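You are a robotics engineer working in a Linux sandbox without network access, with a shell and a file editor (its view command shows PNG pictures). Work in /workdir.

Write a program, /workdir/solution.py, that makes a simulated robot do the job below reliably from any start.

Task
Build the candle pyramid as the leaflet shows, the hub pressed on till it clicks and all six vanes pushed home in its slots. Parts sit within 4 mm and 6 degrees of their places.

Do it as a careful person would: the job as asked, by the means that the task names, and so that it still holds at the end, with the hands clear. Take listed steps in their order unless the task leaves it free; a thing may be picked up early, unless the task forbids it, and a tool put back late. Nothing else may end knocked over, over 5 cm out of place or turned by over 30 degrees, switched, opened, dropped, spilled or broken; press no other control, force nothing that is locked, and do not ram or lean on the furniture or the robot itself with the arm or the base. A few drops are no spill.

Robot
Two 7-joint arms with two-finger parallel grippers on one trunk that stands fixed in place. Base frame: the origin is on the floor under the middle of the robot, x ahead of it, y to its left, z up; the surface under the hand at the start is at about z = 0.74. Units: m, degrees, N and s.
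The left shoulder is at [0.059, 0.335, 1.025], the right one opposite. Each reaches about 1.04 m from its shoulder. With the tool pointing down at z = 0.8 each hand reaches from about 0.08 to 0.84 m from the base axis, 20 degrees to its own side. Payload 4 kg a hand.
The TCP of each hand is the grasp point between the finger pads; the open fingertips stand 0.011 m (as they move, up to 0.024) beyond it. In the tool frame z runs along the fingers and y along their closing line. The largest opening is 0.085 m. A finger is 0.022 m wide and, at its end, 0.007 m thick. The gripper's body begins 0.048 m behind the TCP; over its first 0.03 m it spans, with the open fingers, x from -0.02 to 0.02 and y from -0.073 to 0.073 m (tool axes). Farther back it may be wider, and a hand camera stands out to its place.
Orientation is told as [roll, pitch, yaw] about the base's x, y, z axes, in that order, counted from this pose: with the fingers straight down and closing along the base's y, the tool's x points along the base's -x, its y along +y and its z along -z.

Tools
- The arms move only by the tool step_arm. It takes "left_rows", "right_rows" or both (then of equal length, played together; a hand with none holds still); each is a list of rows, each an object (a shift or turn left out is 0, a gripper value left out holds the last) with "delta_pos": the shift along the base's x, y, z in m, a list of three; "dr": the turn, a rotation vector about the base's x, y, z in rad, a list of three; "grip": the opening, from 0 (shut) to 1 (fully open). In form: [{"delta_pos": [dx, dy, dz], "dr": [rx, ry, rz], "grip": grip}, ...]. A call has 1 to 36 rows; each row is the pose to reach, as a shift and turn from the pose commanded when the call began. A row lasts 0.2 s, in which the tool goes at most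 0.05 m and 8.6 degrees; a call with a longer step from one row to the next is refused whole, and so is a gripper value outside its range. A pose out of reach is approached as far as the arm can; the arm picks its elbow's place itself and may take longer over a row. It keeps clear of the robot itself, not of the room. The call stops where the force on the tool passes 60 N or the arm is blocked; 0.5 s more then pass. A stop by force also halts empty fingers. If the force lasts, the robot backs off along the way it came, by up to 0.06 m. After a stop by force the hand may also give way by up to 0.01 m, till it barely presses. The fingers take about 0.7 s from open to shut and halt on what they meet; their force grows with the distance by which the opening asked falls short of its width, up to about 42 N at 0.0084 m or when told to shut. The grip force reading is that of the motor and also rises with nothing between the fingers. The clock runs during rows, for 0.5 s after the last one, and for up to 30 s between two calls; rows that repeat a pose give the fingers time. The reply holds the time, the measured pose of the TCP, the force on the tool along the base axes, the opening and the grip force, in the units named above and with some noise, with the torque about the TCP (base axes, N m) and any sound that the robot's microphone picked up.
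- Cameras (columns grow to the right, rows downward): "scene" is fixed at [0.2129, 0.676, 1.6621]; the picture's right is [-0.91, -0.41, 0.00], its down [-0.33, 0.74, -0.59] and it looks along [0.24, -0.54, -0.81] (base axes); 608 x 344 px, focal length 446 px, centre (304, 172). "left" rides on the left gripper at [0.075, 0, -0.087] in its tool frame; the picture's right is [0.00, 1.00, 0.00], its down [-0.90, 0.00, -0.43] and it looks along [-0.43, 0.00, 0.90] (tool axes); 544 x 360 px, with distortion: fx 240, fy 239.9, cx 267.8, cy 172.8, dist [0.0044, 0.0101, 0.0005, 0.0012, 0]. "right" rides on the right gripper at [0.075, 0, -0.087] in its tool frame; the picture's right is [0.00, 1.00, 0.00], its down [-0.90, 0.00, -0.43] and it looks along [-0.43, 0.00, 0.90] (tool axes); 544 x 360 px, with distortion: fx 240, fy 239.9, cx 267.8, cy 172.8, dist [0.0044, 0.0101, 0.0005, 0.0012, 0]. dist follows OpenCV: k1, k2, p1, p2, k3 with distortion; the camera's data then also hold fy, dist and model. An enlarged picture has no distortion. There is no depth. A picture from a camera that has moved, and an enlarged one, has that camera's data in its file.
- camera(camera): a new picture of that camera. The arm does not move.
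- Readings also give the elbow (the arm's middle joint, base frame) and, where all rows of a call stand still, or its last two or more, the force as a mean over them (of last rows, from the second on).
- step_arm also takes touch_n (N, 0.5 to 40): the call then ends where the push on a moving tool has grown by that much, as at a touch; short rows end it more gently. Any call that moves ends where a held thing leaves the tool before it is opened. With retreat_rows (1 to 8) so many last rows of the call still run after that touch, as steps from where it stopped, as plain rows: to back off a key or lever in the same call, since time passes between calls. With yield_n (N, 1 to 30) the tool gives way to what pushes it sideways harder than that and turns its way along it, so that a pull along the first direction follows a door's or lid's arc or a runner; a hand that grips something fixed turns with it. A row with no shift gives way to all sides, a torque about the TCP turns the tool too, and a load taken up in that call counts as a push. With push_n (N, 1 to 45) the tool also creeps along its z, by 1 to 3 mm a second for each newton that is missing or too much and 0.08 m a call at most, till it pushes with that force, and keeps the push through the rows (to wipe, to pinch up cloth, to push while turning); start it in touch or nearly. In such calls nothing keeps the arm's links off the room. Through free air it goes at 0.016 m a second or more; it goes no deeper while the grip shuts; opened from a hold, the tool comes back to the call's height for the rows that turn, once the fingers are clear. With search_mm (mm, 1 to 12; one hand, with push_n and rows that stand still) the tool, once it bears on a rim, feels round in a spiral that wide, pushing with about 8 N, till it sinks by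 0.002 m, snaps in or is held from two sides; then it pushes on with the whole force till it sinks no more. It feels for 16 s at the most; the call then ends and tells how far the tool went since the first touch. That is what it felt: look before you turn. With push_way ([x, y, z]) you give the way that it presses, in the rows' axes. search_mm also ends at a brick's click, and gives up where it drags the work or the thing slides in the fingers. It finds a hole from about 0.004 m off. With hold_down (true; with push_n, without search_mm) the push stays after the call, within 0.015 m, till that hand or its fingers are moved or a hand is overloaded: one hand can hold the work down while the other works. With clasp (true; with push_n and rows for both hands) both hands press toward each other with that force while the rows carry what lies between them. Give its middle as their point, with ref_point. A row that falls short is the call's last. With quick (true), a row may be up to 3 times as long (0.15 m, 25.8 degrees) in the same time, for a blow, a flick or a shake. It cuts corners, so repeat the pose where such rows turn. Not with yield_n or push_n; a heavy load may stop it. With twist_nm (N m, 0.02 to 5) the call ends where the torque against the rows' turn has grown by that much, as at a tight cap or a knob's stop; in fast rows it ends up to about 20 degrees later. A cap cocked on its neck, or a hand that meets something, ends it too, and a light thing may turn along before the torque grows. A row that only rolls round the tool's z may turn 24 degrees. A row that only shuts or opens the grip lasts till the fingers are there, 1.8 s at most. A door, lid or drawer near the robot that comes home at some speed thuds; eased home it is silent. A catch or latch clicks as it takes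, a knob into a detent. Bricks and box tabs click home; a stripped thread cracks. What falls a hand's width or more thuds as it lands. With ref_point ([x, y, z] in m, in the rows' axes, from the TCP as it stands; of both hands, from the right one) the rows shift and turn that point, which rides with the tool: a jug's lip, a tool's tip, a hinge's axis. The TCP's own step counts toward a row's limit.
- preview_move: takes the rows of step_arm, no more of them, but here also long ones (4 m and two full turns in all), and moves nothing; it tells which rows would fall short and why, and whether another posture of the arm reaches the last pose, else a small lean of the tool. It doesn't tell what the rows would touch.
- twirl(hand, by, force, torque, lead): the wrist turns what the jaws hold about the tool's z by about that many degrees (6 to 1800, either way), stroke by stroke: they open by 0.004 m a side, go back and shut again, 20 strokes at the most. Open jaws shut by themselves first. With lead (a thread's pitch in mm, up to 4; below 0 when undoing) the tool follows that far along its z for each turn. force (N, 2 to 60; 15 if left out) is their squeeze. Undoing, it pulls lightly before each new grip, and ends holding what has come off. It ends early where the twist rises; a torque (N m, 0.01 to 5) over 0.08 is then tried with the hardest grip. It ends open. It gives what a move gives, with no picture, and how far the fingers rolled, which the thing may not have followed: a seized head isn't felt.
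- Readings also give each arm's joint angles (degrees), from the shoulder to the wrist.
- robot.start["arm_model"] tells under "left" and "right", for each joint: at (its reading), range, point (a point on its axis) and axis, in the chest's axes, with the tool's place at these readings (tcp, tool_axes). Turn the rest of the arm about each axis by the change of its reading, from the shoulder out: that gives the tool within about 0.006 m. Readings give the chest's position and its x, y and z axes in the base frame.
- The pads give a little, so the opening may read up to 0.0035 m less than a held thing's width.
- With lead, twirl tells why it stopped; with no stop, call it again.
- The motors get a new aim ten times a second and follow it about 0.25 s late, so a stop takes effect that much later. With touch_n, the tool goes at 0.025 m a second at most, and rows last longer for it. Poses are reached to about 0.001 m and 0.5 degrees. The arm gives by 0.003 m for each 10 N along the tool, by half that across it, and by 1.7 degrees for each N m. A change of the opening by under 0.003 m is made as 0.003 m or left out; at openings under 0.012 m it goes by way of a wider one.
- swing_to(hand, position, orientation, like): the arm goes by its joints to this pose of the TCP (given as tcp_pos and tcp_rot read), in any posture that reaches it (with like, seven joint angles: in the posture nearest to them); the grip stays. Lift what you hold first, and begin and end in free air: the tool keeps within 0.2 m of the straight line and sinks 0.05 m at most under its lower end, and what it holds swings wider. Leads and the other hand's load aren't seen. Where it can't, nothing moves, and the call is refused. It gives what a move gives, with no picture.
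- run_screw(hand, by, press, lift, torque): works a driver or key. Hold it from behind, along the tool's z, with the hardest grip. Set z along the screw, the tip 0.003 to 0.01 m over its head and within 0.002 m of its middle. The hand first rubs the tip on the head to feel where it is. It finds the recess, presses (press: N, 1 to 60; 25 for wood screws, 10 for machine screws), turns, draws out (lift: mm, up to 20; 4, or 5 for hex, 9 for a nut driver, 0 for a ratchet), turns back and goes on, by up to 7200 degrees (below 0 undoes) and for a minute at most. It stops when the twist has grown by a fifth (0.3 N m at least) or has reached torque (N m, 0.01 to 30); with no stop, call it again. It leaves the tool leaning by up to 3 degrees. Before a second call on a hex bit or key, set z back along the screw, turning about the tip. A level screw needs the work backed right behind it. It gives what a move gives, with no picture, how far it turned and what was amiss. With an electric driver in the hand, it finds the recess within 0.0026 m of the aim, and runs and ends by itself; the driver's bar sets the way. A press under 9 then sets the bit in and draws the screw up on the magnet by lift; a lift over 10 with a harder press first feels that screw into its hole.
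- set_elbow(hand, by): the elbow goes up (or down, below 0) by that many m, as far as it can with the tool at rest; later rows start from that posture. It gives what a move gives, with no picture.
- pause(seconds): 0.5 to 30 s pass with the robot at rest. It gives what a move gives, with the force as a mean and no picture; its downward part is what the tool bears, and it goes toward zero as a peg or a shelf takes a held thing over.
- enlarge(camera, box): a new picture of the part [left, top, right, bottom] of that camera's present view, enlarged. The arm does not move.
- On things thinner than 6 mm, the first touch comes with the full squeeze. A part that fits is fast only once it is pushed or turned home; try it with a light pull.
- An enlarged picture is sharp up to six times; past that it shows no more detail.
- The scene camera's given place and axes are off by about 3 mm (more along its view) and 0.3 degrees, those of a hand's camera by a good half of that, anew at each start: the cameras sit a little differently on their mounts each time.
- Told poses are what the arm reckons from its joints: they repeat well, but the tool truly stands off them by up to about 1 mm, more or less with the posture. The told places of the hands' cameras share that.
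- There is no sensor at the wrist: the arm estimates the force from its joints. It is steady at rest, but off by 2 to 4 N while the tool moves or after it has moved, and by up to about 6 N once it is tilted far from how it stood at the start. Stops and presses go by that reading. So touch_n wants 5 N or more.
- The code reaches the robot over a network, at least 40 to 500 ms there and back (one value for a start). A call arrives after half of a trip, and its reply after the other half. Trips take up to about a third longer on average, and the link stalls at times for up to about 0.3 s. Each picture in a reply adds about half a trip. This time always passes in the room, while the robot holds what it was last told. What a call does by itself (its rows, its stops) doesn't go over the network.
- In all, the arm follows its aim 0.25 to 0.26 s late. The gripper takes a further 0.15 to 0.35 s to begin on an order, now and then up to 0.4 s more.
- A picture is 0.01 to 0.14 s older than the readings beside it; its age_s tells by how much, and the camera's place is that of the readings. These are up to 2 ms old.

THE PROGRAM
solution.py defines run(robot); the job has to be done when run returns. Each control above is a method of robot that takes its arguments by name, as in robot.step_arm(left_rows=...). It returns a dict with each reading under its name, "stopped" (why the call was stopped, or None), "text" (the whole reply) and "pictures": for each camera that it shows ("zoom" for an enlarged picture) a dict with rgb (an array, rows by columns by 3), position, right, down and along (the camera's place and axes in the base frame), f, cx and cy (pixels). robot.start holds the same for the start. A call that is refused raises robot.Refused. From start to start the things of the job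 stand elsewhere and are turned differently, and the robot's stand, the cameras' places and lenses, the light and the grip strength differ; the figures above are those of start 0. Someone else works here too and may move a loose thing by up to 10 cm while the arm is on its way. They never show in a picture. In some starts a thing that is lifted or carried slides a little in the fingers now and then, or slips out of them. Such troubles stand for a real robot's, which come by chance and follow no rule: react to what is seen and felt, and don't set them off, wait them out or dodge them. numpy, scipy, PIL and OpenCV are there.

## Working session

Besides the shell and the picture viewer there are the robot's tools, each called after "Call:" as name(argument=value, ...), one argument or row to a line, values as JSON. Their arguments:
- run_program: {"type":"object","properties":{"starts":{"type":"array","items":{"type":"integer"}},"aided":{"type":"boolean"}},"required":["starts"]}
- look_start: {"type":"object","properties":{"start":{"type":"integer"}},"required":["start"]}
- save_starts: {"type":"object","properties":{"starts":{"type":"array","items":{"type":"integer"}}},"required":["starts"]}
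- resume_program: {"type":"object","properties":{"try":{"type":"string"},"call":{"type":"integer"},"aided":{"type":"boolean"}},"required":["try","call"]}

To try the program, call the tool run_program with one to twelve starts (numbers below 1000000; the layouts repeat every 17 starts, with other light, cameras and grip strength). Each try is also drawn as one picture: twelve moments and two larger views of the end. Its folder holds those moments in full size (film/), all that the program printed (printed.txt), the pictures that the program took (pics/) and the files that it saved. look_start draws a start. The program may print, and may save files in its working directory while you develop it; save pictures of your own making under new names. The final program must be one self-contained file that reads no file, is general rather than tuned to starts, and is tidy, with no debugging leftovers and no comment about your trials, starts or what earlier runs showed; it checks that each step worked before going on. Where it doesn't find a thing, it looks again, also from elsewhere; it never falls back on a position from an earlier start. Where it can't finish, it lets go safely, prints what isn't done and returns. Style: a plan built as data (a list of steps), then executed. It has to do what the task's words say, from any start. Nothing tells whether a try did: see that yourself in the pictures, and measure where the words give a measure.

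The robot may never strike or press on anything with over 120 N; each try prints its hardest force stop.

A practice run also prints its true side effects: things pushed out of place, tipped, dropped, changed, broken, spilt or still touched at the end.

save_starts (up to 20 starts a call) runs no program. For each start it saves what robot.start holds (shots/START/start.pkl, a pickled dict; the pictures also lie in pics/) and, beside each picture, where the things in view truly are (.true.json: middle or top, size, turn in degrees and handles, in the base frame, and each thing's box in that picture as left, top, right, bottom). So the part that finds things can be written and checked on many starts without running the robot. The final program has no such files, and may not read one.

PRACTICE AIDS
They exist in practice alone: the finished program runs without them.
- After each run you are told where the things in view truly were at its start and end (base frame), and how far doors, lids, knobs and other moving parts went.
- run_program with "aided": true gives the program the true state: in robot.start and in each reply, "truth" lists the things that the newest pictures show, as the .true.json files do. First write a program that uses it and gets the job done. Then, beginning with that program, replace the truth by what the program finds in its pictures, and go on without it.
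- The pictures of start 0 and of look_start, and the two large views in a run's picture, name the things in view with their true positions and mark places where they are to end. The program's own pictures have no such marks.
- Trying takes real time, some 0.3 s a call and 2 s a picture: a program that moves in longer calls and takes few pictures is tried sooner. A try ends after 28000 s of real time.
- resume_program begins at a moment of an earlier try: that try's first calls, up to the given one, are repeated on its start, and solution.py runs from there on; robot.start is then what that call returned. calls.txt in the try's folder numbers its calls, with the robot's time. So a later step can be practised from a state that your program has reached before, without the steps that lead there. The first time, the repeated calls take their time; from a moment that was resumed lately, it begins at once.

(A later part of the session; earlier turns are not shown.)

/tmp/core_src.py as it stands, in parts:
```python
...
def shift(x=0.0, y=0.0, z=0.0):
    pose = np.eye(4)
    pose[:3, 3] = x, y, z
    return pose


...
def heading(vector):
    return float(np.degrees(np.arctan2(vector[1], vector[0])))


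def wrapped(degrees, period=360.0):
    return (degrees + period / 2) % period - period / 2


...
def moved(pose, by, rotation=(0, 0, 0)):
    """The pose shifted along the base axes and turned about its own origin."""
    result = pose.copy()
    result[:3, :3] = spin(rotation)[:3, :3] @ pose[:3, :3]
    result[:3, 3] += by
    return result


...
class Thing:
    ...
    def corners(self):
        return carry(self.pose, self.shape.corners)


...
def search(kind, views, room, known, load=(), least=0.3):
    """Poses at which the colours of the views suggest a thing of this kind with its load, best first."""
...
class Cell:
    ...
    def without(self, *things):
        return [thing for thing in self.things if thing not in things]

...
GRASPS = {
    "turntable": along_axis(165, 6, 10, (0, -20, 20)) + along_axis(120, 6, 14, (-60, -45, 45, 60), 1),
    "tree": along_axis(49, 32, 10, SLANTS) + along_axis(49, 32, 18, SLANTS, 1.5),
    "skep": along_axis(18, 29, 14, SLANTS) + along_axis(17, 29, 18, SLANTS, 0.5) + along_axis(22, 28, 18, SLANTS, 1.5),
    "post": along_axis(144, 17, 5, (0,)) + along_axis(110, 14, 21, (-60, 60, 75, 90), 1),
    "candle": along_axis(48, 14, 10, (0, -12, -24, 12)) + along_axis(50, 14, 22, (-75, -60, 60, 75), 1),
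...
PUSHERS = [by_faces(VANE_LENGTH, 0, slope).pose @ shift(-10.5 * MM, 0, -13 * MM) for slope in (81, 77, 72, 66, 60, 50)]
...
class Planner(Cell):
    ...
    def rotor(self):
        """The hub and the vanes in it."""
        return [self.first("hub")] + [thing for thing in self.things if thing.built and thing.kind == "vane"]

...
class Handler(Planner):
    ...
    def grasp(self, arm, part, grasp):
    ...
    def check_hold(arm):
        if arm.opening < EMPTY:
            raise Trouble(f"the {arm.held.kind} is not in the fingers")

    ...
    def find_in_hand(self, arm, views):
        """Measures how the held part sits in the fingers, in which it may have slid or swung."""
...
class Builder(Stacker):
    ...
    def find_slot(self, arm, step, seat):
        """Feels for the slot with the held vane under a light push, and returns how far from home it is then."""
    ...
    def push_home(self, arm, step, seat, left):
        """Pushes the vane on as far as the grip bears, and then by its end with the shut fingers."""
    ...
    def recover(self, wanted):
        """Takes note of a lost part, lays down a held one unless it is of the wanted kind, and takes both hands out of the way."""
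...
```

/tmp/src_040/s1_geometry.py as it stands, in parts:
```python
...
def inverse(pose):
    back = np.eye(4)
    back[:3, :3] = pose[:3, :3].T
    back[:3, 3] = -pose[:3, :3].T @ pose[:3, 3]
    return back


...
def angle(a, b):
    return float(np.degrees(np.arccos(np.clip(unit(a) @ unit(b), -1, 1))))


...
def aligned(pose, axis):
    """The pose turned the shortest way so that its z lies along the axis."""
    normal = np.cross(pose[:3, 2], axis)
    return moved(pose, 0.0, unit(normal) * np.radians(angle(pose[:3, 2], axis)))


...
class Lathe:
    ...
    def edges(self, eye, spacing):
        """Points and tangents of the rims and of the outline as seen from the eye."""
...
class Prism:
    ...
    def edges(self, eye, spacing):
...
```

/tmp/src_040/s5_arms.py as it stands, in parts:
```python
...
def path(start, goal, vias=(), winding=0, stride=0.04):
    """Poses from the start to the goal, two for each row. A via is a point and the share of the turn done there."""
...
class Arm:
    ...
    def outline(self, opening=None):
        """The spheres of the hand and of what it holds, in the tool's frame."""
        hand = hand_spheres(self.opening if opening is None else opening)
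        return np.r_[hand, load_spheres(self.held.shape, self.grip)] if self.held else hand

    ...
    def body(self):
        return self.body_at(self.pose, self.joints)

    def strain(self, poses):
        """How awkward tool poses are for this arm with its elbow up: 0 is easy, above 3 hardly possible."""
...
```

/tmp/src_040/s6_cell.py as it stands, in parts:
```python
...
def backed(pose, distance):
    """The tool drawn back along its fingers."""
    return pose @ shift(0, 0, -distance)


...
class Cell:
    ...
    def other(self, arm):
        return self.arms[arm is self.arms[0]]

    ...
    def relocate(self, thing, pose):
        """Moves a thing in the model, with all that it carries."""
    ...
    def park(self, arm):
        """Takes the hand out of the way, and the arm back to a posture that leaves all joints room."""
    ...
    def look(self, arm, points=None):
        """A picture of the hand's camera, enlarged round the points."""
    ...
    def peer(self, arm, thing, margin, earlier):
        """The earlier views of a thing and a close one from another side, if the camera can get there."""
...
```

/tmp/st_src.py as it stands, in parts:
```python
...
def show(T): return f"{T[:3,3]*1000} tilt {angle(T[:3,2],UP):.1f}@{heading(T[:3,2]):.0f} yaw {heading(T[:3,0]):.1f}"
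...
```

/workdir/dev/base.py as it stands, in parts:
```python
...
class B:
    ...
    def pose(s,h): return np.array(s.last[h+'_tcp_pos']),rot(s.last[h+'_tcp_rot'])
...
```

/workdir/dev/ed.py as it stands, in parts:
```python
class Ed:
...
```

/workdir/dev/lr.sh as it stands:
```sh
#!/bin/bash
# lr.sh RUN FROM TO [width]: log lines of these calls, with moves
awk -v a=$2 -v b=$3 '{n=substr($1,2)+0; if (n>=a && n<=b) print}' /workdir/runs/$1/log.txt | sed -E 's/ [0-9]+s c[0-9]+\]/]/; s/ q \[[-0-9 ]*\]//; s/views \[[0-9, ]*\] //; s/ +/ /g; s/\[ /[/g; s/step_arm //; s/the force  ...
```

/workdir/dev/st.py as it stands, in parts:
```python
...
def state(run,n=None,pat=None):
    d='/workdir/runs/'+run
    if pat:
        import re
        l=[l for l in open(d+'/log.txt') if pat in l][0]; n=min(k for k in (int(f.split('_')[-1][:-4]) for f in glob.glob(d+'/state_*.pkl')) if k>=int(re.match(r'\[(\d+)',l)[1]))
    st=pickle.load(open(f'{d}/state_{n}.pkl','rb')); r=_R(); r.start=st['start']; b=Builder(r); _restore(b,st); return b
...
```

```bash
cd /workdir && grep -E "^\[(670|675|672|633|631|632) " runs/040_start71/log.txt | grep step_arm | cut -c1-200; sed -n 1,257p src/s5_arms.py | sed -n 95,257p; grep -n "def route" -A14 src/s6_cell.py
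```

```text
[631 1077s c98] . step_arm left 21   [0.4818, 0.1804, 0.9951] [-51.0, 0.1, 38.9] F [-1.7, -0.8, 0.6] w 0.0032 q [   0   11    9  131  -84   44 -142] 
[632 1079s c98] . step_arm left 6   [0.4858, 0.1452, 0.9736] [-52.5, 27.3, 58.4] F [-0.8, -0.6, -1.1] w 0.0032 q [   1   18    6  137 -106   48 -153] 
[670 1110s c99] . step_arm left 5   [0.4886, 0.1038, 0.9727] [-53.3, 27.0, 56.0] F [-0.7, 1.6, 2.7] w 0.0032 q [   8   19    5  136 -113   46 -151] 
[670 1110s c99] . step_arm right 5   [0.4965, 0.0062, 0.9949] [-0.2, 0.7, 179.2] F [0.9, 1.2, 11.1] w 0.0176 q [ 35  35  -4  67   3  77 -40] 
[672 1114s c99] . step_arm left 6   [0.4923, 0.1692, 0.9719] [-53.3, 27.6, 56.5] F [-0.1, -0.8, 2.7] w 0.0128 q [  -3   20    9  135 -100   53 -153] 
[675 1115s c100] . step_arm left 1 0.0  [0.4921, 0.1689, 0.9723] [-53.4, 27.5, 56.5] F [-0.1, -0.9, 2.5] w 0.0 q [  -3   20    9  135 -100   53 -153] 
        tool[:3, :3] = Rotation.from_matrix(np.transpose(model["tool_axes"])).as_matrix()
        self.side, self.sign, self.tool = side, 1 if side == "left" else -1, chest @ tool
        self.zero, self.limits = np.radians(model["at"]), np.radians(np.clip(model["range"], *np.hsplit(TRAVEL, 2)))
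        self.points, self.axes = carry(chest, model["point"]), unit(model["axis"]) @ chest[:3, :3].T
        self.twists = np.zeros((7, 4, 4))
        self.twists[:, :3, :3] = np.cross(np.eye(3), self.axes[:, None])
        self.twists[:, :3, 3] = np.cross(self.points, self.axes)
        self.park = self.posture(np.radians(PARK_JOINTS))[0]
        self.held, self.grip, self.width, self.camera_error = None, np.eye(4), 0.0, np.eye(4)
        self.read(start)
        self.parked = self.body_at(self.park, np.radians(PARK_JOINTS))
        self.lens = start["pictures"][side]
        self.mount = inverse(self.pose) @ camera_pose(self.lens)

    def read(self, reply):
        rotation = Rotation.from_euler("xyz", reply[self.side + "_tcp_rot"], degrees=True).as_rotvec()
        self.pose = moved(FINGERS_DOWN, reply[self.side + "_tcp_pos"], rotation)
        self.joints = np.radians(reply[self.side + "_joint angles"])
        self.opening = float(np.clip(reply[self.side + "_gripper_width"], 0, WIDEST))
        self.force = np.array(reply[self.side + "_ft_force"])
        if self.held:
            self.held.pose = self.pose @ self.grip

    def posture(self, joints):
        """The tool's pose, and a point and the direction of each joint's axis."""
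        change = (joints - self.zero)[:, None, None]
        links = np.eye(4) + np.sin(change) * self.twists + (1 - np.cos(change)) * (self.twists @ self.twists)
        for k in range(1, 7):
            links[k] = links[k - 1] @ links[k]
        points = (links[:, :3, :3] @ self.points[..., None])[..., 0] + links[:, :3, 3]
        return links[6] @ self.tool, points, (links[:, :3, :3] @ self.axes[..., None])[..., 0]

    def follow(self, joints, poses):
        """The last joint angles and the links' spheres along a path, or None where the arm cannot follow it."""
        tool, points, axes = self.posture(joints)
        low, high = np.minimum(self.limits[:, 0] + 0.09, joints), np.maximum(self.limits[:, 1] - 0.09, joints)
        track = []
        for pose in poses:
            turning = pose[:3, :3] @ tool[:3, :3].T
            error = np.concatenate([pose[:3, 3] - tool[:3, 3], (turning - turning.T)[[2, 0, 1], [1, 2, 0]] / 2])
            lever = tool[:3, 3] - points
            slopes = np.hstack([axes[:, [1, 2, 0]] * lever[:, [2, 0, 1]] - axes[:, [2, 0, 1]] * lever[:, [1, 2, 0]], axes])
            joints = joints + slopes @ np.linalg.solve(slopes.T @ slopes + 1e-5 * np.eye(6), error)
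            tool, points, axes = self.posture(joints)
            if (joints < low - 0.01).any() or (joints > high + 0.01).any() or length(pose[:3, 3] - tool[:3, 3]) > 0.01:
                return None
            track.append(points)
        return joints, self.link_spheres(np.array(track))

    @staticmethod
    def link_spheres(points):
        """Generous spheres round the upper arm and the forearm, for each set of joint points."""
        centres = np.concatenate([np.linspace(points[:, 2], points[:, 3], 4, axis=1),
                                  np.linspace(points[:, 3], points[:, 5], 6, axis=1)], axis=1)
        return np.concatenate([centres, np.full(centres.shape[:2] + (1,), 0.065)], axis=2)

    def outline(self, opening=None):
        """The spheres of the hand and of what it holds, in the tool's frame."""
        hand = hand_spheres(self.opening if opening is None else opening)
        return np.r_[hand, load_spheres(self.held.shape, self.grip)] if self.held else hand

    def body_at(self, pose, joints):
        """The spheres of the whole arm."""
        links = self.link_spheres(self.posture(joints)[1][None])
        return np.concatenate([placed(pose[None], self.outline()), links], axis=1)[0]

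    def body(self):
        return self.body_at(self.pose, self.joints)

    def strain(self, poses):
        """How awkward tool poses are for this arm with its elbow up: 0 is easy, above 3 hardly possible."""
        shoulder, elbow, wrist = self.points[[1, 3, 5]]
        upper, fore, along = length(elbow - shoulder), length(wrist - elbow), poses[:, :3, 2]
        wrists = poses[:, :3, 3] - along * length(self.tool[:3, 3] - wrist)
        out, reach = unit(wrists - shoulder), np.linalg.norm(wrists - shoulder, axis=1, keepdims=True)
        cosine = np.clip((upper ** 2 + reach ** 2 - fore ** 2) / (2 * upper * reach), -1, 1)
        elbows = shoulder + upper * (cosine * out + np.sqrt(1 - cosine ** 2) * unit(UP - out * out[:, 2:]))
        forearm = unit(wrists - elbows)
        bend = np.degrees(np.arccos(np.clip(np.sum(forearm * along, axis=1), -1, 1)))
        roll = np.degrees(np.arctan2(np.sum(forearm * poses[:, :3, 1], axis=1), np.sum(forearm * poses[:, :3, 0], axis=1)))
        return (np.maximum((reach[:, 0] - 0.5) / 0.2, (0.5 - reach[:, 0]) / 0.22) ** 6
                + np.maximum((bend - 65) / 42, (65 - bend) / 54) ** 6 + np.exp(-((180 - np.abs(roll)) / 20) ** 2) * 3
                + (np.maximum(0.1 - self.sign * wrists[:, 1], 0) / 0.3) ** 2 + 0.5 * (1 + along[:, 2]))


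class Route:
    """A path that an arm can follow, in shorter rows where it is tight, the joint angles at its end, and its cost."""

    def __init__(self, poses, gap, joints, cost):
        self.rows = [pose for k, pose in enumerate(poses) if k % 2 or gap[max(k - 2, 0):k + 3].min() < 0.018] + [poses[-1]]
        self.joints, self.cost = joints, cost


def between_bodies(spheres, body):
    """For each set of spheres the least gap to another body of spheres, up to twice FAR."""
    gap = np.full(len(spheres), 2 * FAR)
    reach = np.r_[body[:, :3] - body[:, 3:], body[:, :3] + body[:, 3:]]
    owner, member = np.nonzero(box_gaps(spheres[..., :3], spheres[..., :3], reach) - spheres[..., 3] < 2 * FAR)
    near = spheres[owner, member]
    np.minimum.at(gap, owner, (cdist(body[:, :3], near[:, :3]) - body[:, 3:]).min(axis=0) - near[:, 3])
    return gap


def way_clear(pose, room):
    """The point nearby that best takes the tool out of a tight place."""
    shifts = np.array([(0, 0, 0), -0.05 * pose[:3, 2]] + [(x, y, 0.01) for x, y in ring(0.04, 12)])
    gap = room(np.array([moved(pose, by * share) for by in shifts for share in (0.2, 0.5, 1)])).reshape(-1, 3)
    worth = np.where(gap.min(axis=1) > gap[0, 0] - MM, gap[:, 2].clip(None, 0.03), -1)
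    return pose[:3, 3] + shifts[worth.argmax()] * (worth.max() > worth[0] + 0.006)


def clearance(outline, things, other):
    """A function that gives the room round a hand at each of some poses."""
    things, other = [*things, Thing("trunk", np.eye(4), TRUNK)], other[other[:, 3] > 0.004]
    chosen = (outline[:, 3] > 0.01) | (np.arange(len(outline)) % 2 == 0)

    def room(poses):
        spheres = placed(poses, outline)
        return np.minimum(gaps(spheres, things), between_bodies(spheres[:, chosen], other) - 0.008)

    return room


def find_route(arm, start, joints, goal, outline, things, other):
    """The best of some paths that keep the arm and its load off the things and off the other arm's body."""
    room, other = clearance(outline, things, other), other[other[:, 3] > 0.004]
    ends, rng, ways = room(np.array([start, goal])), np.random.default_rng(0), [[]]
    least = np.maximum(ends - 0.003, np.minimum(ends - 0.0005, 0.001))
    slope, a, b = np.maximum(0.04, -least / 0.12), way_clear(start, room), way_clear(goal, room)
    leave = [np.r_[a, 0]] * (length(a - start[:3, 3]) > 0)
    arrive = [np.r_[b, 1]] * (length(b - goal[:3, 3]) > 0)
    for level in np.arange(max(a[2], b[2]), max(a[2], b[2], 1.2) + 0.05, 0.045):
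        first, last = np.r_[a[:2], level, 0], np.r_[b[:2], level, 1]
        inner = np.r_[0.38, (a[1] + b[1]) / 2 + 0.08 * arm.sign, level, 0.5]
        for middle in ([], [inner], [inner * [1, 1, 1, 0], inner * [1, 1, 1, 2]]):
            ways.append([*leave, first, *middle, last, *arrive])
    detours = []
    for _ in range(30):
        first, last = np.r_[a + UP * rng.uniform(0, 0.22), 0], np.r_[b + UP * rng.uniform(0, 0.22), 1]
        inner = np.r_[rng.uniform(0.3, 0.7), (a[1] + b[1]) / 2 + rng.normal(0, 0.15), rng.uniform(0.9, 1.2), rng.random()]
        detours.append([*leave, first, inner, last, *arrive])
    roll = wrapped(swing_and_twist(goal)[1] - swing_and_twist(start)[1])
    for choice in (ways, detours):
        paths = [path(start, goal, vias, winding) for winding in (0, -np.sign(roll)) for vias in choice]
        best, failures = None, 0
        for poses in sorted(paths, key=len):
            if failures > 14 or (best and best.cost < 0.01 * len(poses)):
                break
            steps = np.diff(poses[:, :3], axis=0, prepend=start[None, :3]) * [0.1, 0.1, 0.1, 1]
            gone = np.cumsum(np.linalg.norm(steps, axis=(1, 2)))
            needed = np.minimum(least[0] + slope[0] * gone, least[1] + slope[1] * (gone[-1] - gone)).clip(None, 0.012)
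            gap = room(poses)
            cost = 0.01 * len(poses) + 0.06 * np.sum((1 - gap / FAR) ** 2)
            if (gap < needed).any() or (best and cost >= best.cost):
                continue
            followed = arm.follow(joints, poses)
            if followed and gaps(followed[1], things).min() > 0.005 and between_bodies(followed[1], other).min() > 0.01:
                best = Route(poses, gap, followed[0], cost)
            else:
                failures += 1
        if best:
            return best
    return None
96:    def route(self, arm, *goals):
97-        """The route to the first of the goals to which there is one."""
98-        outline, things, other = arm.outline(), self.without(arm.held), self.other(arm).body()
99-        return next(filter(None, (find_route(arm, arm.pose, arm.joints, goal, outline, things, other) for goal in goals)), None)
100-
101-    def travel(self, arm, goal):
102-        route = self.route(arm, goal)
103-        if not route:
104-            raise Trouble(f"the {arm.side} hand finds no free way")
105-        self.play(arm, route)
106-
107-    def set_fingers(self, arm, opening):
108-        self.call("step_arm", **{arm.side + "_rows": [{"grip": float(min(opening / WIDEST, 1))}]})
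109-
110-    def park(self, arm):
```

```bash
cd /workdir/dev && sed -n 1,30p ../src/s5_arms.py | grep -n "TRAVEL\|PARK" ; cat > /tmp/p5.py <<'EOF'
import sys; sys.path.insert(0,'/workdir/dev')
from rt import *
b=state('040_start71',679); L,R=b.arms
print(np.degrees(L.limits).round().T)
R.joints=np.radians([35,35,-4,67,3,77,-40]); R.pose=moved(R.pose,[0,0,-0.069]); R.opening=0.0176
vane=min(b.rotor()[1:],key=lambda v:abs(wrapped(heading(v.pose[:3,0])-88)))
print(np.degrees(L.joints).round(), show(vane.pose))
for P in PUSHERS:
    goal=vane.pose@shift(0.008)@P
    print(show(goal),L.strain(goal[None]).round(1),explain(L,L.pose,L.joints,goal,L.outline(),b.without(None),R.body()))
EOF
python3 /tmp/p5.py
```

```text
5:PARK_JOINTS = np.array([-20.0, 15.0, 0.0, 65.0, 0.0, 100.0, 80.0])
7:TRAVEL = np.array([(-130, 130)] * 3 + [(15, 180)] + [(-180, 180)] * 3)
[[-130. -126. -130.   15. -175. -117. -175.]
 [ 130.  126.  130.  145.  175.  117.  175.]]
[  -3.   20.    9.  135. -100.   53. -153.] [496.44  19.34 961.58] tilt 134.8@178 yaw 87.3
[513.76 146.75 948.97] tilt 45.4@-171 yaw -86.3 [82.5] ({'gap@end': 88, 'gap@mid': 7, 'gap@start': 3}, 'ends', array([ 0.02, -0.07]))
[513.14 147.88 949.64] tilt 46.1@-165 yaw -83.4 [73.5] ({'gap@end': 87, 'gap@mid': 7, 'gap@start': 4}, 'ends', array([ 0.02, -0.06]))
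[512.28 149.2  950.55] tilt 47.4@-158 yaw -79.8 [87.9] ({'gap@mid': 8, 'gap@end': 86, 'gap@start': 4}, 'ends', array([ 0.02, -0.06]))
[511.14 150.63 951.74] tilt 49.4@-151 yaw -75.3 [85.4] ({'gap@mid': 11, 'gap@end': 83, 'gap@start': 4}, 'ends', array([ 0.02, -0.05]))
[509.91 151.88 953.03] tilt 51.8@-144 yaw -70.6 [69.] ({'gap@mid': 13, 'gap@end': 80, 'gap@start': 5}, 'ends', array([ 0.02, -0.04]))
[507.65 153.53 955.36] tilt 56.7@-133 yaw -62.2 [40.2] ({'gap@mid': 3, 'q7@start': 29, 'q4@start': 1, 'gap@end': 2}, 'ends', array([ 0.02, -0.01]))
```

```bash
cd /workdir && cat > /tmp/e2.py <<'EOF'
import sys; sys.path.insert(0,'/workdir/dev')
from ed import Ed
with Ed('s8') as r:
    r('''            self.push_home(arm, step, seat, self.find_slot(arm, step, seat))
''','''            arm.grip = arm.grip @ inverse(seat) @ slot
            vane.pose = arm.pose @ arm.grip
            self.push_home(arm, step, slot, self.find_slot(arm, step, slot))
''')
    r('''        part, pads = arm.held, backed(arm.pose, -0.012)
        slips = [''','''        part, pads = arm.held, backed(arm.pose, -0.012)
        if part.kind == "vane" and arm.opening < 2 * GRASPS["vane"][0].width:
            self.relocate(part, flat_between(pads, part.pose))
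        slips = [''')
    r('''class Handler(Planner):''','''def flat_between(pads, pose):
    """The pose of a vane that is pinched by its faces, to which it may have flipped over as the fingers shut on its edges."""
    normal, heart = pads[:3, 1] * np.copysign(1, pads[:3, 1] @ pose[:3, 2]), (inverse(pose) @ pads)[0, 3]
    middle = pose @ shift(heart)
    aside = (pads - middle)[:3, 3] @ normal
    if angle(normal, pose[:3, 2]) < 8 and abs(aside) < 0.004:
        return pose
    return moved(aligned(middle, normal), aside * normal) @ shift(-heart)


class Handler(Planner):''')
    r('''    def hand_over(self, giver, step):''','''    def second_look(self, arm, views):
        """Adds the other hand's picture of the held part to the views."""
        views = self.peer(self.other(arm), arm.held, 0.04, views)
        self.park(self.other(arm))
        return views

    def hand_over(self, giver, step):''')
    r('''        self.check_hold(giver)
        self.find_in_hand(giver, [self.look(giver, part.corners())])
''','''        self.check_hold(giver)
        views = [self.look(giver, part.corners())]
        self.find_in_hand(giver, self.second_look(giver, views) if self.failures else views)
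''')
    r('''            views = self.peer(self.other(arm), part, 0.04, views)
            self.park(self.other(arm))
        self.find_in_hand''','''            views = self.second_look(arm, views)
        self.find_in_hand''')
    r('''arm.held, arm.grip, arm.width, part.host = part, inverse(grasp.pose), grasp.width, None''',
      '''arm.held, arm.grip, arm.width, arm.setbacks, part.host = part, inverse(grasp.pose), grasp.width, 0, None''')
    r('''        """Takes note of a lost part, lays down a held one unless it is of the wanted kind, and takes both hands out of the way."""''',
      '''        """Takes note of a lost part and takes both hands out of the way.

        A held part is laid down unless it is of the wanted kind, and also if its grasp keeps giving trouble.
        """''')
    r('''            if arm.held and arm.held.kind != wanted:
''','''            arm.setbacks += 1
            if arm.held and (arm.held.kind != wanted or arm.setbacks > 3):
''')
    r('''self.recover(steps[0].kind if steps and (self.failures % 4 or steps[0].kind == "vane") else None)''','''self.recover(steps[0].kind if steps else None)''')
with Ed('s5') as r:
    r('''self.held, self.grip, self.width, self.camera_error = None, np.eye(4), 0.0, np.eye(4)''','''self.held, self.grip, self.width, self.setbacks, self.camera_error = None, np.eye(4), 0.0, 0, np.eye(4)''')
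EOF
python3 /tmp/e2.py; grep -n "def aligned" -A8 src/s1_geometry.py; grep -n "def relocate" -A16 src/s6_cell.py; grep -n "def peer" -A32 src/s6_cell.py; grep -n "def measure" -A22 src/s6_cell.py; sed -n 14,30p src/s2_shapes.py; dev/lr.sh 040_start69 98 130 170 | head -50
```

```text
99:def aligned(pose, axis):
100-    """The pose turned the shortest way so that its z lies along the axis."""
101-    normal = np.cross(pose[:3, 2], axis)
102-    return moved(pose, 0.0, unit(normal) * np.radians(angle(pose[:3, 2], axis)))
103-
104-
105-def upright(x, y, z, yaw=0.0):
106-    return shift(x, y, z) @ turn("z", yaw)
107-
61:    def relocate(self, thing, pose):
62-        """Moves a thing in the model, with all that it carries."""
63-        change, thing.pose = pose @ inverse(thing.pose), pose
64-        for arm in self.arms:
65-            if arm.held is thing:
66-                arm.grip = inverse(arm.pose) @ pose
67-        for rider in self.things:
68-            if rider.host is thing:
69-                self.relocate(rider, change @ rider.pose)
70-
71-    # ---- moving
72-
73-    def step(self, moves, **options):
74-        """One call of rows, given as poses for each arm that moves."""
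75-        rows = {arm.side + "_rows": [dict(zip(("delta_pos", "dr"), np.array(between(arm.pose, pose)).tolist()))
76-                                     for pose in poses] for arm, poses in moves.items()}
77-        return self.call("step_arm", **rows, **options)
189:    def peer(self, arm, thing, margin, earlier):
190-        """The earlier views of a thing and a close one from another side, if the camera can get there."""
191-        middle, partner = thing.middle(), self.other(arm)
192-        distances = np.array([0.17, 0.24, 0.32]) + thing.shape.reach
193-        poses = np.array([self.aimed(arm, middle, *setting)
194-                          for setting in itertools.product(distances, range(0, 360, 30), (-25, -5, 45, 70))])
195-        eyes = (poses @ arm.mount)[:, :3, 3]
196-        costs = arm.strain(poses) + 5 * np.linalg.norm(eyes - middle, axis=1)
197-        costs += [length(between(arm.pose, pose)[1]) / 3 for pose in poses] + self.rng.uniform(0, min(self.failures, 2), len(poses))
198-        costs += 100 * (clearance(arm.outline(), self.things, partner.body())(poses) < 0.022)
199-        for view in earlier:
200-            costs += 8 * (unit(eyes - middle) @ unit(view.camera[:3, 3] - middle) - 0.75).clip(0) / 0.25
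201-        spots = carry(thing.pose, thing.shape.surface(thing.shape.reach / 3)[0])
202-        screens = self.without(thing) + [Thing("hand", partner.pose, hand_shape(partner.opening))]
203-        order = sorted(np.argsort(costs)[:40], key=lambda k: costs[k] + 4 * hidden(spots, eyes[k], screens).mean())
204-        around = np.concatenate([thing.corners() + offset for offset in np.r_[np.eye(3), -np.eye(3)] * margin])
205-        return [*earlier, *self.look_from(arm, poses[order[:12]], around)]
206-
207-    def look_round(self, thing, margin, earlier=()):
208-        """The earlier views of a thing and two more, by the nearest hand that is free."""
209-        arm = min((arm for arm in self.arms if not arm.held), key=lambda arm: length(arm.points[1] - thing.middle()))
210-        self.park(self.other(arm))
211-        views = self.peer(arm, thing, margin, self.peer(arm, thing, margin, earlier))
212-        if not views:
213-            raise Trouble(f"no camera gets near the {thing.kind}")
214-        return views
215-
216-    def overview(self):
217-        """Wide views of the whole table by each hand that is free, from other places each time."""
218-        views, scatter = [], min(self.overviews, 2) / 2 * np.array([0.07, 0.08, 0.02, 25, 8])
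219-        self.overviews += 1
220-        for arm in self.arms:
221-            self.park(arm)
231:    def measure(self, thing, views, loose, reach=0.005, or_else=(), firm=None):
232-        """Fits a thing anew, from other poses as well if it fits poorly, and tells whether it was there.
233-
234-        A fit within the firm freedom, if one is given, is preferred unless it is clearly worse.
235-        """
236-        others = self.without(thing)
237-        best = fit(thing.shape, thing.pose, views, loose, others, reach)
238-        for pose in or_else if best.quality < WELL_SEEN else ():
239-            match = fit(thing.shape, pose, views, loose, others, reach)
240-            best = match if match.quality > best.quality + 0.05 else best
241-        if firm is not None:
242-            match = fit(thing.shape, thing.pose, views, firm, others, 0.004)
243-            best = match if match.quality > max(best.quality * 0.8, SEEN) else best
244-        if best.quality >= SEEN:
245-            self.relocate(thing, best.pose)
246-        return best.quality >= SEEN
247-
248-    def locate(self, thing, views):
249-        """Finds a thing in wide views, and takes what it carries along in the model."""
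250-        riders = [rider for rider in self.things if rider.host is thing or (rider.built and thing.kind == "base")]
251-        load = [(rider.shape, inverse(thing.pose) @ rider.pose) for rider in riders if not rider.built]
252-        known = self.without(thing, *riders)
253-        guesses = search(thing.kind, views, self.room, known + self.decoys, load, 0.3 if thing.kind in FURNITURE else 0.15)
    """A slot of the hub: x points out of it and y along its slanted width."""
    return turn("z", 60 * index) @ shift(HUB_RADIUS * MM, 0, SLOT_HEIGHT * MM) @ turn("x", SLOT_SLANT)


def vane_solids(frame=np.eye(4)):
    """A vane from the tip of its tang on along x."""
    return [Prism("veneer", mirrored(half), (-1.75, 1.75), frame) for half in (
        [(21.3, 11), (96.3, 23.9), (104, 17.9), (VANE_LENGTH, 8)], [(0, 2.9), (3.2, 5.1), (22.3, 5.1)])]


BASE_TOP, BEARING_TOP, POST_SOCKET_TOP, CUP_TOP = 16.0, 36.0, 30.0, 34.0
POST_CIRCLE, CUP_CIRCLE, FIGURE_CIRCLE = 68.0, 89.0, 30.0
DISC_LOW, DISC_TOP, FIGURE_SOCKET_TOP, SHAFT_TOP = 18.0, 24.0, 34.0, 208.5
HUB_RADIUS, HUB_TOP, KNOB_TOP, SLOT_HEIGHT, SLOT_SLANT = 31.0, 22.2, 48.5, 12.3, 45.0
PEG, TENON, SLOT_DEPTH, POST_LENGTH, VANE_LENGTH, CROSS_TOP = 9.0, 12.0, 18.0, 176.0, 107.0, 11.0
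SHAFT_PLAY, ON_EDGE = 3.5, -9.8
POST_ROW, VANE_RACKS = (-96, -32, 32, 96), list(itertools.product((-31, -156), (-97, -144, -191)))
[98] . right 13 [0.4988 -0.1082 0.9067] [0.0 45.2 -89.8] F [0.0 2.2 -1.4] w 0.0852 
[100] . right 13 [0.4543 -0.4722 1.1761] [0.0 -0.3 -120.3] F [0.1 1.2 -2.1] w 0.0852 
[100] find_in_hand[82] tree q 0.42 n 182 moved [-0.75 -0.54 -0.29] [0.88 -0.48 0.12] -> [498.74 2.21 825.35] tilt 1.3@-122 yaw 151.6
[100] fit turntable q 0.71 n 739 moved [0.43 0.14 0.15] [0.06 0.03 0.13] -> [468.82 0.72 758.11] tilt 0.1@-65 yaw -178.0
[101] . left 4 {'touch_n': 10} [0.5056 0.0109 0.8555] [6.6 -32.3 -137.6] F [0.6 -2.5 2.1] w 0.0312 
[102] . left 2 {'touch_n': 10} [0.5056 0.0124 0.8548] [6.0 -32.1 -137.3] F [0.2 -0.7 0.6] w 0.0312 
[103] . left 2 {'touch_n': 10} [0.5059 0.0109 0.855] [6.5 -32.4 -137.6] F [-0.4 -1.4 1.5] w 0.0312 
[104] . left 2 {'touch_n': 10} [0.5057 0.0119 0.8551] [6.0 -32.1 -137.3] F [0.5 -1.4 0.8] w 0.0312 
[105] . left 6 {'touch_n': 8} [0.507 0.0115 0.8472] [6.0 -32.1 -137.3] F [0.2 -1.7 3.4] w 0.0312 stopped in row 6 (left hand): TOUCH
[105] touch tree [1.06 -0.13 4.97]
[106] . left 8 {'push_n': 10 'search_mm': 3} [0.5069 0.0118 0.8451] [6.8 -31.8 -138.8] F [1.9 -3.0 9.6] w 0.0304 
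[107] . left 2 [0.5067 0.0121 0.8452] [6.7 -31.8 -138.7] F [1.5 -2.5 10.0] w 0.0304 
[108] fit tree q 0.29 n 178 moved [-2.66 0.62 1.45] [0.54 4.34 -0.52] -> [494.83 3.24 787.53] tilt 3.9@-9 yaw 150.5
[109] . left 1 0.47529411764705876 [0.5064 0.0123 0.8453] [6.6 -31.8 -138.7] F [-0.1 -1.8 2.0] w 0.0408 
[110] . left 6 [0.5261 0.0431 0.899] [6.4 -32.2 -138.1] F [1.7 -2.0 0.8] w 0.0408 
[111] fit tree q 0.10 n 196 moved [-0.56 0.24 0.65] [-0.26 -0.63 -0. ] -> [498.61 1.83 783.75] tilt 0.6@161 yaw 152.0
[112] . left 5 [0.5226 0.0414 0.996] [-0.1 -24.7 -120.1] F [0.2 -0.3 1.4] w 0.0408 
[114] . left 21 [0.4096 0.0923 0.9951] [5.0 5.3 114.4] F [-0.8 0.9 0.2] w 0.0408 
[115] . left 16 [0.5283 0.0198 0.9326] [-0.1 -5.2 30.0] F [0.0 -0.8 0.2] w 0.0408 
[116] fit tree q 0.07 n 222 moved [-0.82 -0.19 -0.24] [0.02 -1.02 -0. ] -> [498.57 1.57 782.87] tilt 1.0@-175 yaw 152.0
[116] left at [0. 0. 0.] tilt 0.0@104 yaw -0.0
[116] TROUBLE the tree does not sit in its seat | in build_in < carry_out < work < run < run < <module> < _run_co
[116] RECOVER tree
[117] . left 1 0.5976470588235294 [0.5281 0.0196 0.9327] [-0.1 -5.2 30.0] F [-0.1 -0.6 0.3] w 0.0508 
[118] . left 14 [0.453 0.4722 1.1764] [0.3 0.0 119.8] F [0.3 -0.6 0.7] w 0.0508 
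[119] . swing_to left 0 {'hand': 'left'} [0.4533 0.4719 1.1767] [0.0 0.1 120.2] F [0.8 -0.6 0.6] w 0.0508 
[119] ===== STEP tree
[120] . left 13 [0.4676 0.0174 1.048] [0.2 -5.2 90.0] F [-0.8 -0.3 0.7] w 0.0508 
[122] . left 8 [0.4682 0.1966 1.0257] [-0.8 45.4 89.5] F [1.8 -1.7 0.5] w 0.0508 
[123] fit_turned turntable q 0.66 n 757 moved [-0.46 -0.12 -0.06] [0.04 -0.03 5.9 ] -> [468.42 0.68 758.05] tilt 0.1@-126 yaw -172.1
[124] . left 6 [0.4979 0.1125 0.8646] [0.7 44.6 90.2] F [0.4 -2.2 2.5] w 0.0508 
[126] . left 15 [0.5286 0.0204 0.9329] [-0.5 -5.0 30.2] F [0.4 0.0 0.5] w 0.0508 
[127] search tree 0
[127] identify tree q 0.14 n 177 moved [-3.78 1.21 1.91] [-1.96 1.97 0.04] -> [493.92 1.84 785.04] tilt 2.8@44 yaw 152.0
[127] TROUBLE the tree is not where it seemed to be | in inspect < fetch < carry_out < work < run < run < <module> < 
[127] RECOVER tree
[128] . left 1 0.7152941176470587 [0.5284 0.0205 0.9329] [-0.6 -5.0 30.2] F [0.3 -0.1 0.4] w 0.0608 
[129] . left 14 [0.4529 0.4723 1.1755] [0.3 0.0 119.8] F [1.4 -0.5 0.6] w 0.0608 
[129] ===== STEP tree
[130] . left 1 1.0 [0.453 0.472 1.1755] [0.3 0.0 119.7] F [1.2 -0.4 0.5] w 0.0848 
```

```bash
cd /workdir && dev/lr.sh 040_start69 60 175 170 | grep -v "^\[[0-9]*\] \. " | head -50; cd dev && python3 ov.py 040_start69 100 108 111 116 | tail -2
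```

```text
[60] find_in_hand[49] turntable q 0.49 n 643 moved [0.87 -1.23 -2.67] [0.09 0.19 -1.2 ] -> [467.53 -0.08 808.24] tilt 0.6@4 yaw -175.0
[60] fit base q 0.58 n 1335 moved [0.06 -0.56 0.01] [-0. -0. 0.] -> [468.34 0.28 740.71] tilt 0.0@-1 yaw 6.3
[65] touch turntable [0.32 -0.51 0.02]
[66] pushed turntable 10 [0.42 -0.81 0.02] 
[71] fit turntable q 0.71 n 447 moved [-0.36 -0.24 -0.22] [0.18 0.05 -4.23] -> [467.92 0.36 758.49] tilt 0.2@-68 yaw -178.0
[71] left at [0.42 -0.13 -0.22] tilt 0.2@96 yaw -4.2
[71] ===== STEP tree
[75] fit_turned turntable q 0.70 n 820 moved [0.41 0.06 -0.31] [0.15 0.11 -0.16] -> [468.12 0.7 758.18] tilt 0.2@-54 yaw -178.1
[79] score tree 3.01
[79] search tree 16 [611.13 256.53 761.28] tilt 55.3@50 yaw 78.6
[79] identify tree q 0.62 n 152 moved [7.67 10.56 -7.79] [16.34 -56.17 -61.65] -> [635.82 287.4 739.5 ] tilt 0.5@90 yaw -0.1
[79] GRASP left tree [635.82 287.4 739.5 ] tilt 0.5@90 yaw -0.1 lean 30 vs axis 30 cost 0.8 room 18
[82] fit tree q 0.63 n 217 moved [-0.2 0.8 0.49] [0.91 -0.13 0. ] -> [635.69 288.71 739.99] tilt 0.4@-107 yaw -0.1
[89] find_in_hand[82] tree q 0.50 n 116 moved [-2.27 -1.07 0.15] [4.2 1.3 0.96] -> [494.71 2.92 825.98] tilt 4.4@-74 yaw 137.9
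[89] fit turntable q 0.60 n 354 moved [0.31 0.09 -0.19] [-0.18 -0.08 0.09] -> [468.57 0.47 757.99] tilt 0.0@34 yaw -178.0
[91] find_in_hand[82] tree q 0.55 n 112 moved [-5.1 -3.02 -3.79] [1.92 -1.3 0.46] -> [494.06 -0.58 822.01] tilt 2.5@-118 yaw 137.8
[91] fit turntable q 0.65 n 352 moved [-0.2 -0.04 -0.03] [0.02 -0.04 -0.09] -> [468.45 0.47 757.96] tilt 0.0@165 yaw -178.1
[93] touch tree [1.4 -0.17 3.83]
[100] find_in_hand[82] tree q 0.42 n 182 moved [-0.75 -0.54 -0.29] [0.88 -0.48 0.12] -> [498.74 2.21 825.35] tilt 1.3@-122 yaw 151.6
[100] fit turntable q 0.71 n 739 moved [0.43 0.14 0.15] [0.06 0.03 0.13] -> [468.82 0.72 758.11] tilt 0.1@-65 yaw -178.0
[105] touch tree [1.06 -0.13 4.97]
[108] fit tree q 0.29 n 178 moved [-2.66 0.62 1.45] [0.54 4.34 -0.52] -> [494.83 3.24 787.53] tilt 3.9@-9 yaw 150.5
[111] fit tree q 0.10 n 196 moved [-0.56 0.24 0.65] [-0.26 -0.63 -0. ] -> [498.61 1.83 783.75] tilt 0.6@161 yaw 152.0
[116] fit tree q 0.07 n 222 moved [-0.82 -0.19 -0.24] [0.02 -1.02 -0. ] -> [498.57 1.57 782.87] tilt 1.0@-175 yaw 152.0
[116] left at [0. 0. 0.] tilt 0.0@104 yaw -0.0
[116] TROUBLE the tree does not sit in its seat | in build_in < carry_out < work < run < run < <module> < _run_co
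[116] RECOVER tree
[119] ===== STEP tree
[123] fit_turned turntable q 0.66 n 757 moved [-0.46 -0.12 -0.06] [0.04 -0.03 5.9 ] -> [468.42 0.68 758.05] tilt 0.1@-126 yaw -172.1
[127] search tree 0
[127] identify tree q 0.14 n 177 moved [-3.78 1.21 1.91] [-1.96 1.97 0.04] -> [493.92 1.84 785.04] tilt 2.8@44 yaw 152.0
[127] TROUBLE the tree is not where it seemed to be | in inspect < fetch < carry_out < work < run < run < <module> < 
[127] RECOVER tree
[129] ===== STEP tree
[149] score tree 6.30
[149] search tree 16 [561.14 46.74 751.35] tilt 83.5@35 yaw -62.2
[153] fit_turned turntable q 0.66 n 839 moved [-0.27 -0.19 -0.1 ] [0.13 -0.04 0.07] -> [468.21 0.71 757.95] tilt 0.1@-106 yaw -172.0
[157] score tree 2.41
[157] search tree 16 [557.12 53.6 744.95] tilt 77.1@26 yaw 95.8
[157] identify tree q 0.61 n 285 moved [26.38 17.33 -0.75] [-25.08 37.54 -165.38] -> [635.31 106.41 744.4 ] tilt 77.5@-138 yaw -140.1
[157] GRASP left tree [635.31 106.41 744.4 ] tilt 77.5@-138 yaw -140.1 lean 17 vs axis 60 cost 3.2 room 18
[160] fit tree q 0.66 n 182 moved [-0.21 -1.12 0.26] [-0.22 0.32 0.26] -> [634.96 105.36 744.44] tilt 77.1@-137 yaw -139.9
[166] find_in_hand[1] tree q 0.50 n 103 moved [-0.94 -1.48 -1.9 ] [-0.59 0.71 0.26] -> [496.89 2.8 823. ] tilt 0.9@37 yaw -126.9
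[166] fit turntable q 0.58 n 359 moved [0.68 0.42 -0.5 ] [-0.15 0.22 0.16] -> [468.48 0.85 757.46] tilt 0.2@9 yaw -171.9
[170] touch tree [0.33 0.84 0.31]
[172] fit tree q 0.77 n 160 moved [-0.31 -0.47 0.01] [-2.54 2.29 0.02] -> [496.87 4.01 782.96] tilt 3.7@43 yaw -126.8
[175] fit tree q 0.55 n 162 moved [0.27 1.39 0.61] [-1.28 0.78 -0.01] -> [498.09 5.76 782.98] tilt 1.6@54 yaw -126.9
[175] left at [-0.42 -0.53 0.62] tilt 1.5@-174 yaw -0.0
[175] ===== STEP skep
```

View /workdir/pics/m.png

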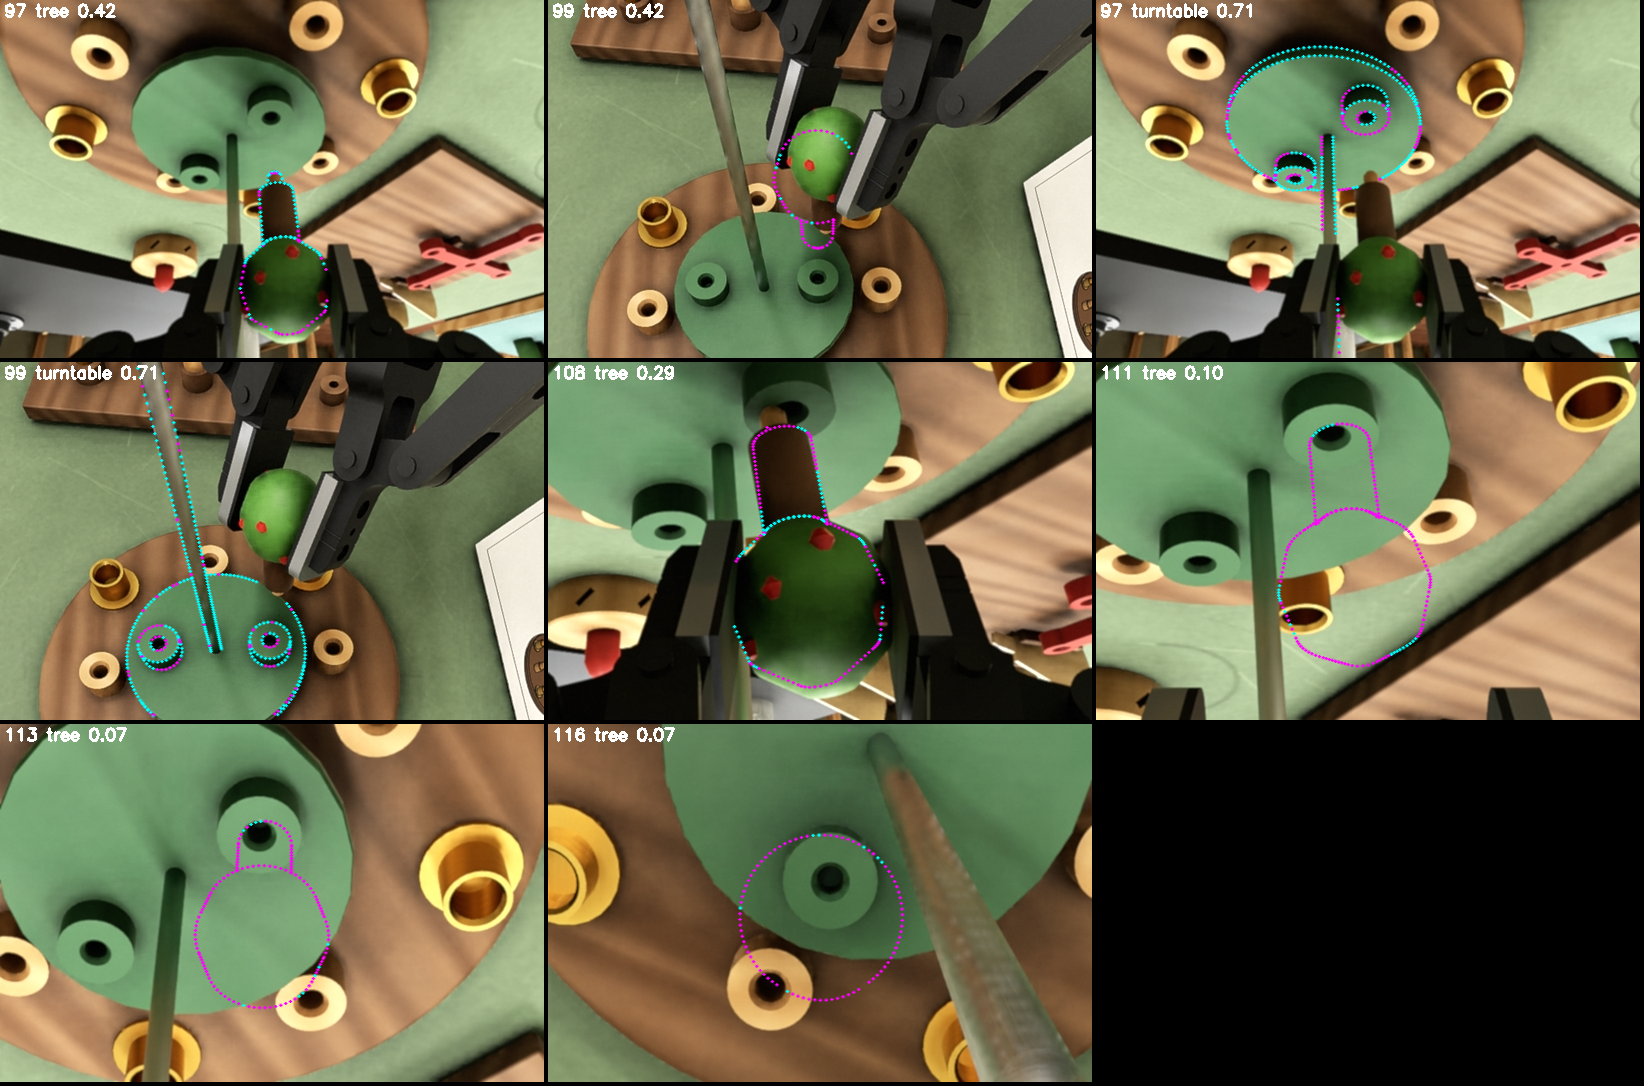

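```bash
cd /workdir && cat > dev/ih.py <<'EOF'
"""ih.py RUN..: in-hand fits by kind: quality, number of views, size of change; pre-release fits"""
import sys,glob,re,collections,numpy as np
A=collections.defaultdict(list);P=collections.defaultdict(list);T=collections.defaultdict(list)
for run in sys.argv[1:]:
    for d in sorted(glob.glob(f'/workdir/runs/{run}_start*')):
        touched=None
        for l in open(d+'/log.txt'):
            m=re.search(r'(find_in_hand\[\d+\]|fit) (\w+) q (\S+) n \d+ views \[(.*?)\] moved \[(.*?)\] \[(.*?)\]',l)
            if m:
                by=np.linalg.norm([float(x) for x in m[5].split()]); ro=np.linalg.norm([float(x) for x in m[6].split()])
                if m[1]!='fit': A[m[2],len(m[4].split())].append((float(m[3]),by,ro))
                elif touched==m[2]: P[m[2]].append((float(m[3]),by)); touched=None
            m=re.search(r'touch (\w+) \[(.*)\]',l)
            if m: T[m[1]].append(float(m[2].split()[2])); touched=m[1] if m[1] in('tree','skep') else None
for k in sorted(A):
    a=np.array(A[k]); print(k,len(a),'q',np.percentile(a[:,0],[0,10,50]).round(2),'by',np.percentile(a[:,1],[50,90,100]).round(1),'>4mm',(a[:,1]>4).sum(),'rot',np.percentile(a[:,2],[50,90]).round(1))
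for k in P: print('pre-release',k,sorted(q for q,_ in P[k])[:8],len(P[k]))
for k in T: print('touch',k,len(T[k]),np.sort(T[k])[-6:])
EOF
python3 dev/ih.py 030 031 034 035 040
```

```text
('candle', 1) 146 q [0.53 0.67 0.79] by [1.8 3.1 4.8] >4mm 1 rot [1.2 2.2]
('candle', 2) 5 q [0.57 0.57 0.6 ] by [0.9 2.  2.7] >4mm 0 rot [0.6 0.8]
('cross', 1) 37 q [0.52 0.57 0.69] by [0.7 1.8 4.5] >4mm 1 rot [0.4 0.6]
('cross', 2) 1 q [0.58 0.58 0.58] by [2.8 2.8 2.8] >4mm 0 rot [0.6 0.6]
('hub', 1) 36 q [0.53 0.71 0.82] by [0.7 1.5 6. ] >4mm 2 rot [0.5 1.1]
('post', 1) 153 q [0.3  0.47 0.67] by [ 1.8  3.  31.3] >4mm 9 rot [0.4 1.3]
('post', 2) 9 q [0.3  0.3  0.56] by [2.7 6.4 9.4] >4mm 2 rot [2.1 9.6]
('skep', 1) 52 q [0.21 0.47 0.62] by [1.4 3.  7.3] >4mm 3 rot [1.4 2.5]
('skep', 2) 2 q [0.3 0.3 0.3] by [3.3 3.3 3.3] >4mm 0 rot [33.  33.1]
('tree', 1) 47 q [0.38 0.51 0.62] by [ 1.4  3.1 11.4] >4mm 3 rot [1.4 4.7]
('tree', 2) 1 q [0.42 0.42 0.42] by [1. 1. 1.] >4mm 0 rot [1. 1.]
('turntable', 1) 13 q [0.52 0.59 0.63] by [1.  2.  8.7] >4mm 1 rot [0.6 1.1]
('turntable', 2) 31 q [0.27 0.49 0.67] by [ 1.4  3.9 21.3] >4mm 3 rot [0.4 2. ]
('vane', 1) 21 q [0.28 0.29 0.35] by [11.  20.4 20.6] >4mm 17 rot [21.9 50.6]
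('vane', 2) 560 q [0.28 0.6  0.69] by [ 0.4  2.3 29.5] >4mm 14 rot [0.3 1.1]
pre-release tree [0.29, 0.58, 0.59, 0.61, 0.63, 0.64, 0.66, 0.67] 40
pre-release skep [0.31, 0.57, 0.59, 0.6, 0.61, 0.62, 0.64, 0.64] 38
touch turntable 40 [ 0.52  0.56  0.94  1.11  1.24 17.13]
touch tree 41 [1.14 1.32 1.37 1.82 3.83 4.97]
touch skep 38 [0.95 0.97 1.07 1.09 1.13 1.15]
touch post 154 [ 4.7   5.87  9.05  9.95 10.21 12.07]
touch cross 37 [-1.35 -1.33 -1.13 -1.06 -0.95 -0.94]
touch candle 151 [ 9.4  10.42 11.06 11.75 12.24 12.31]
touch hub 36 [1.62 1.62 1.65 1.89 1.99 2.46]
```

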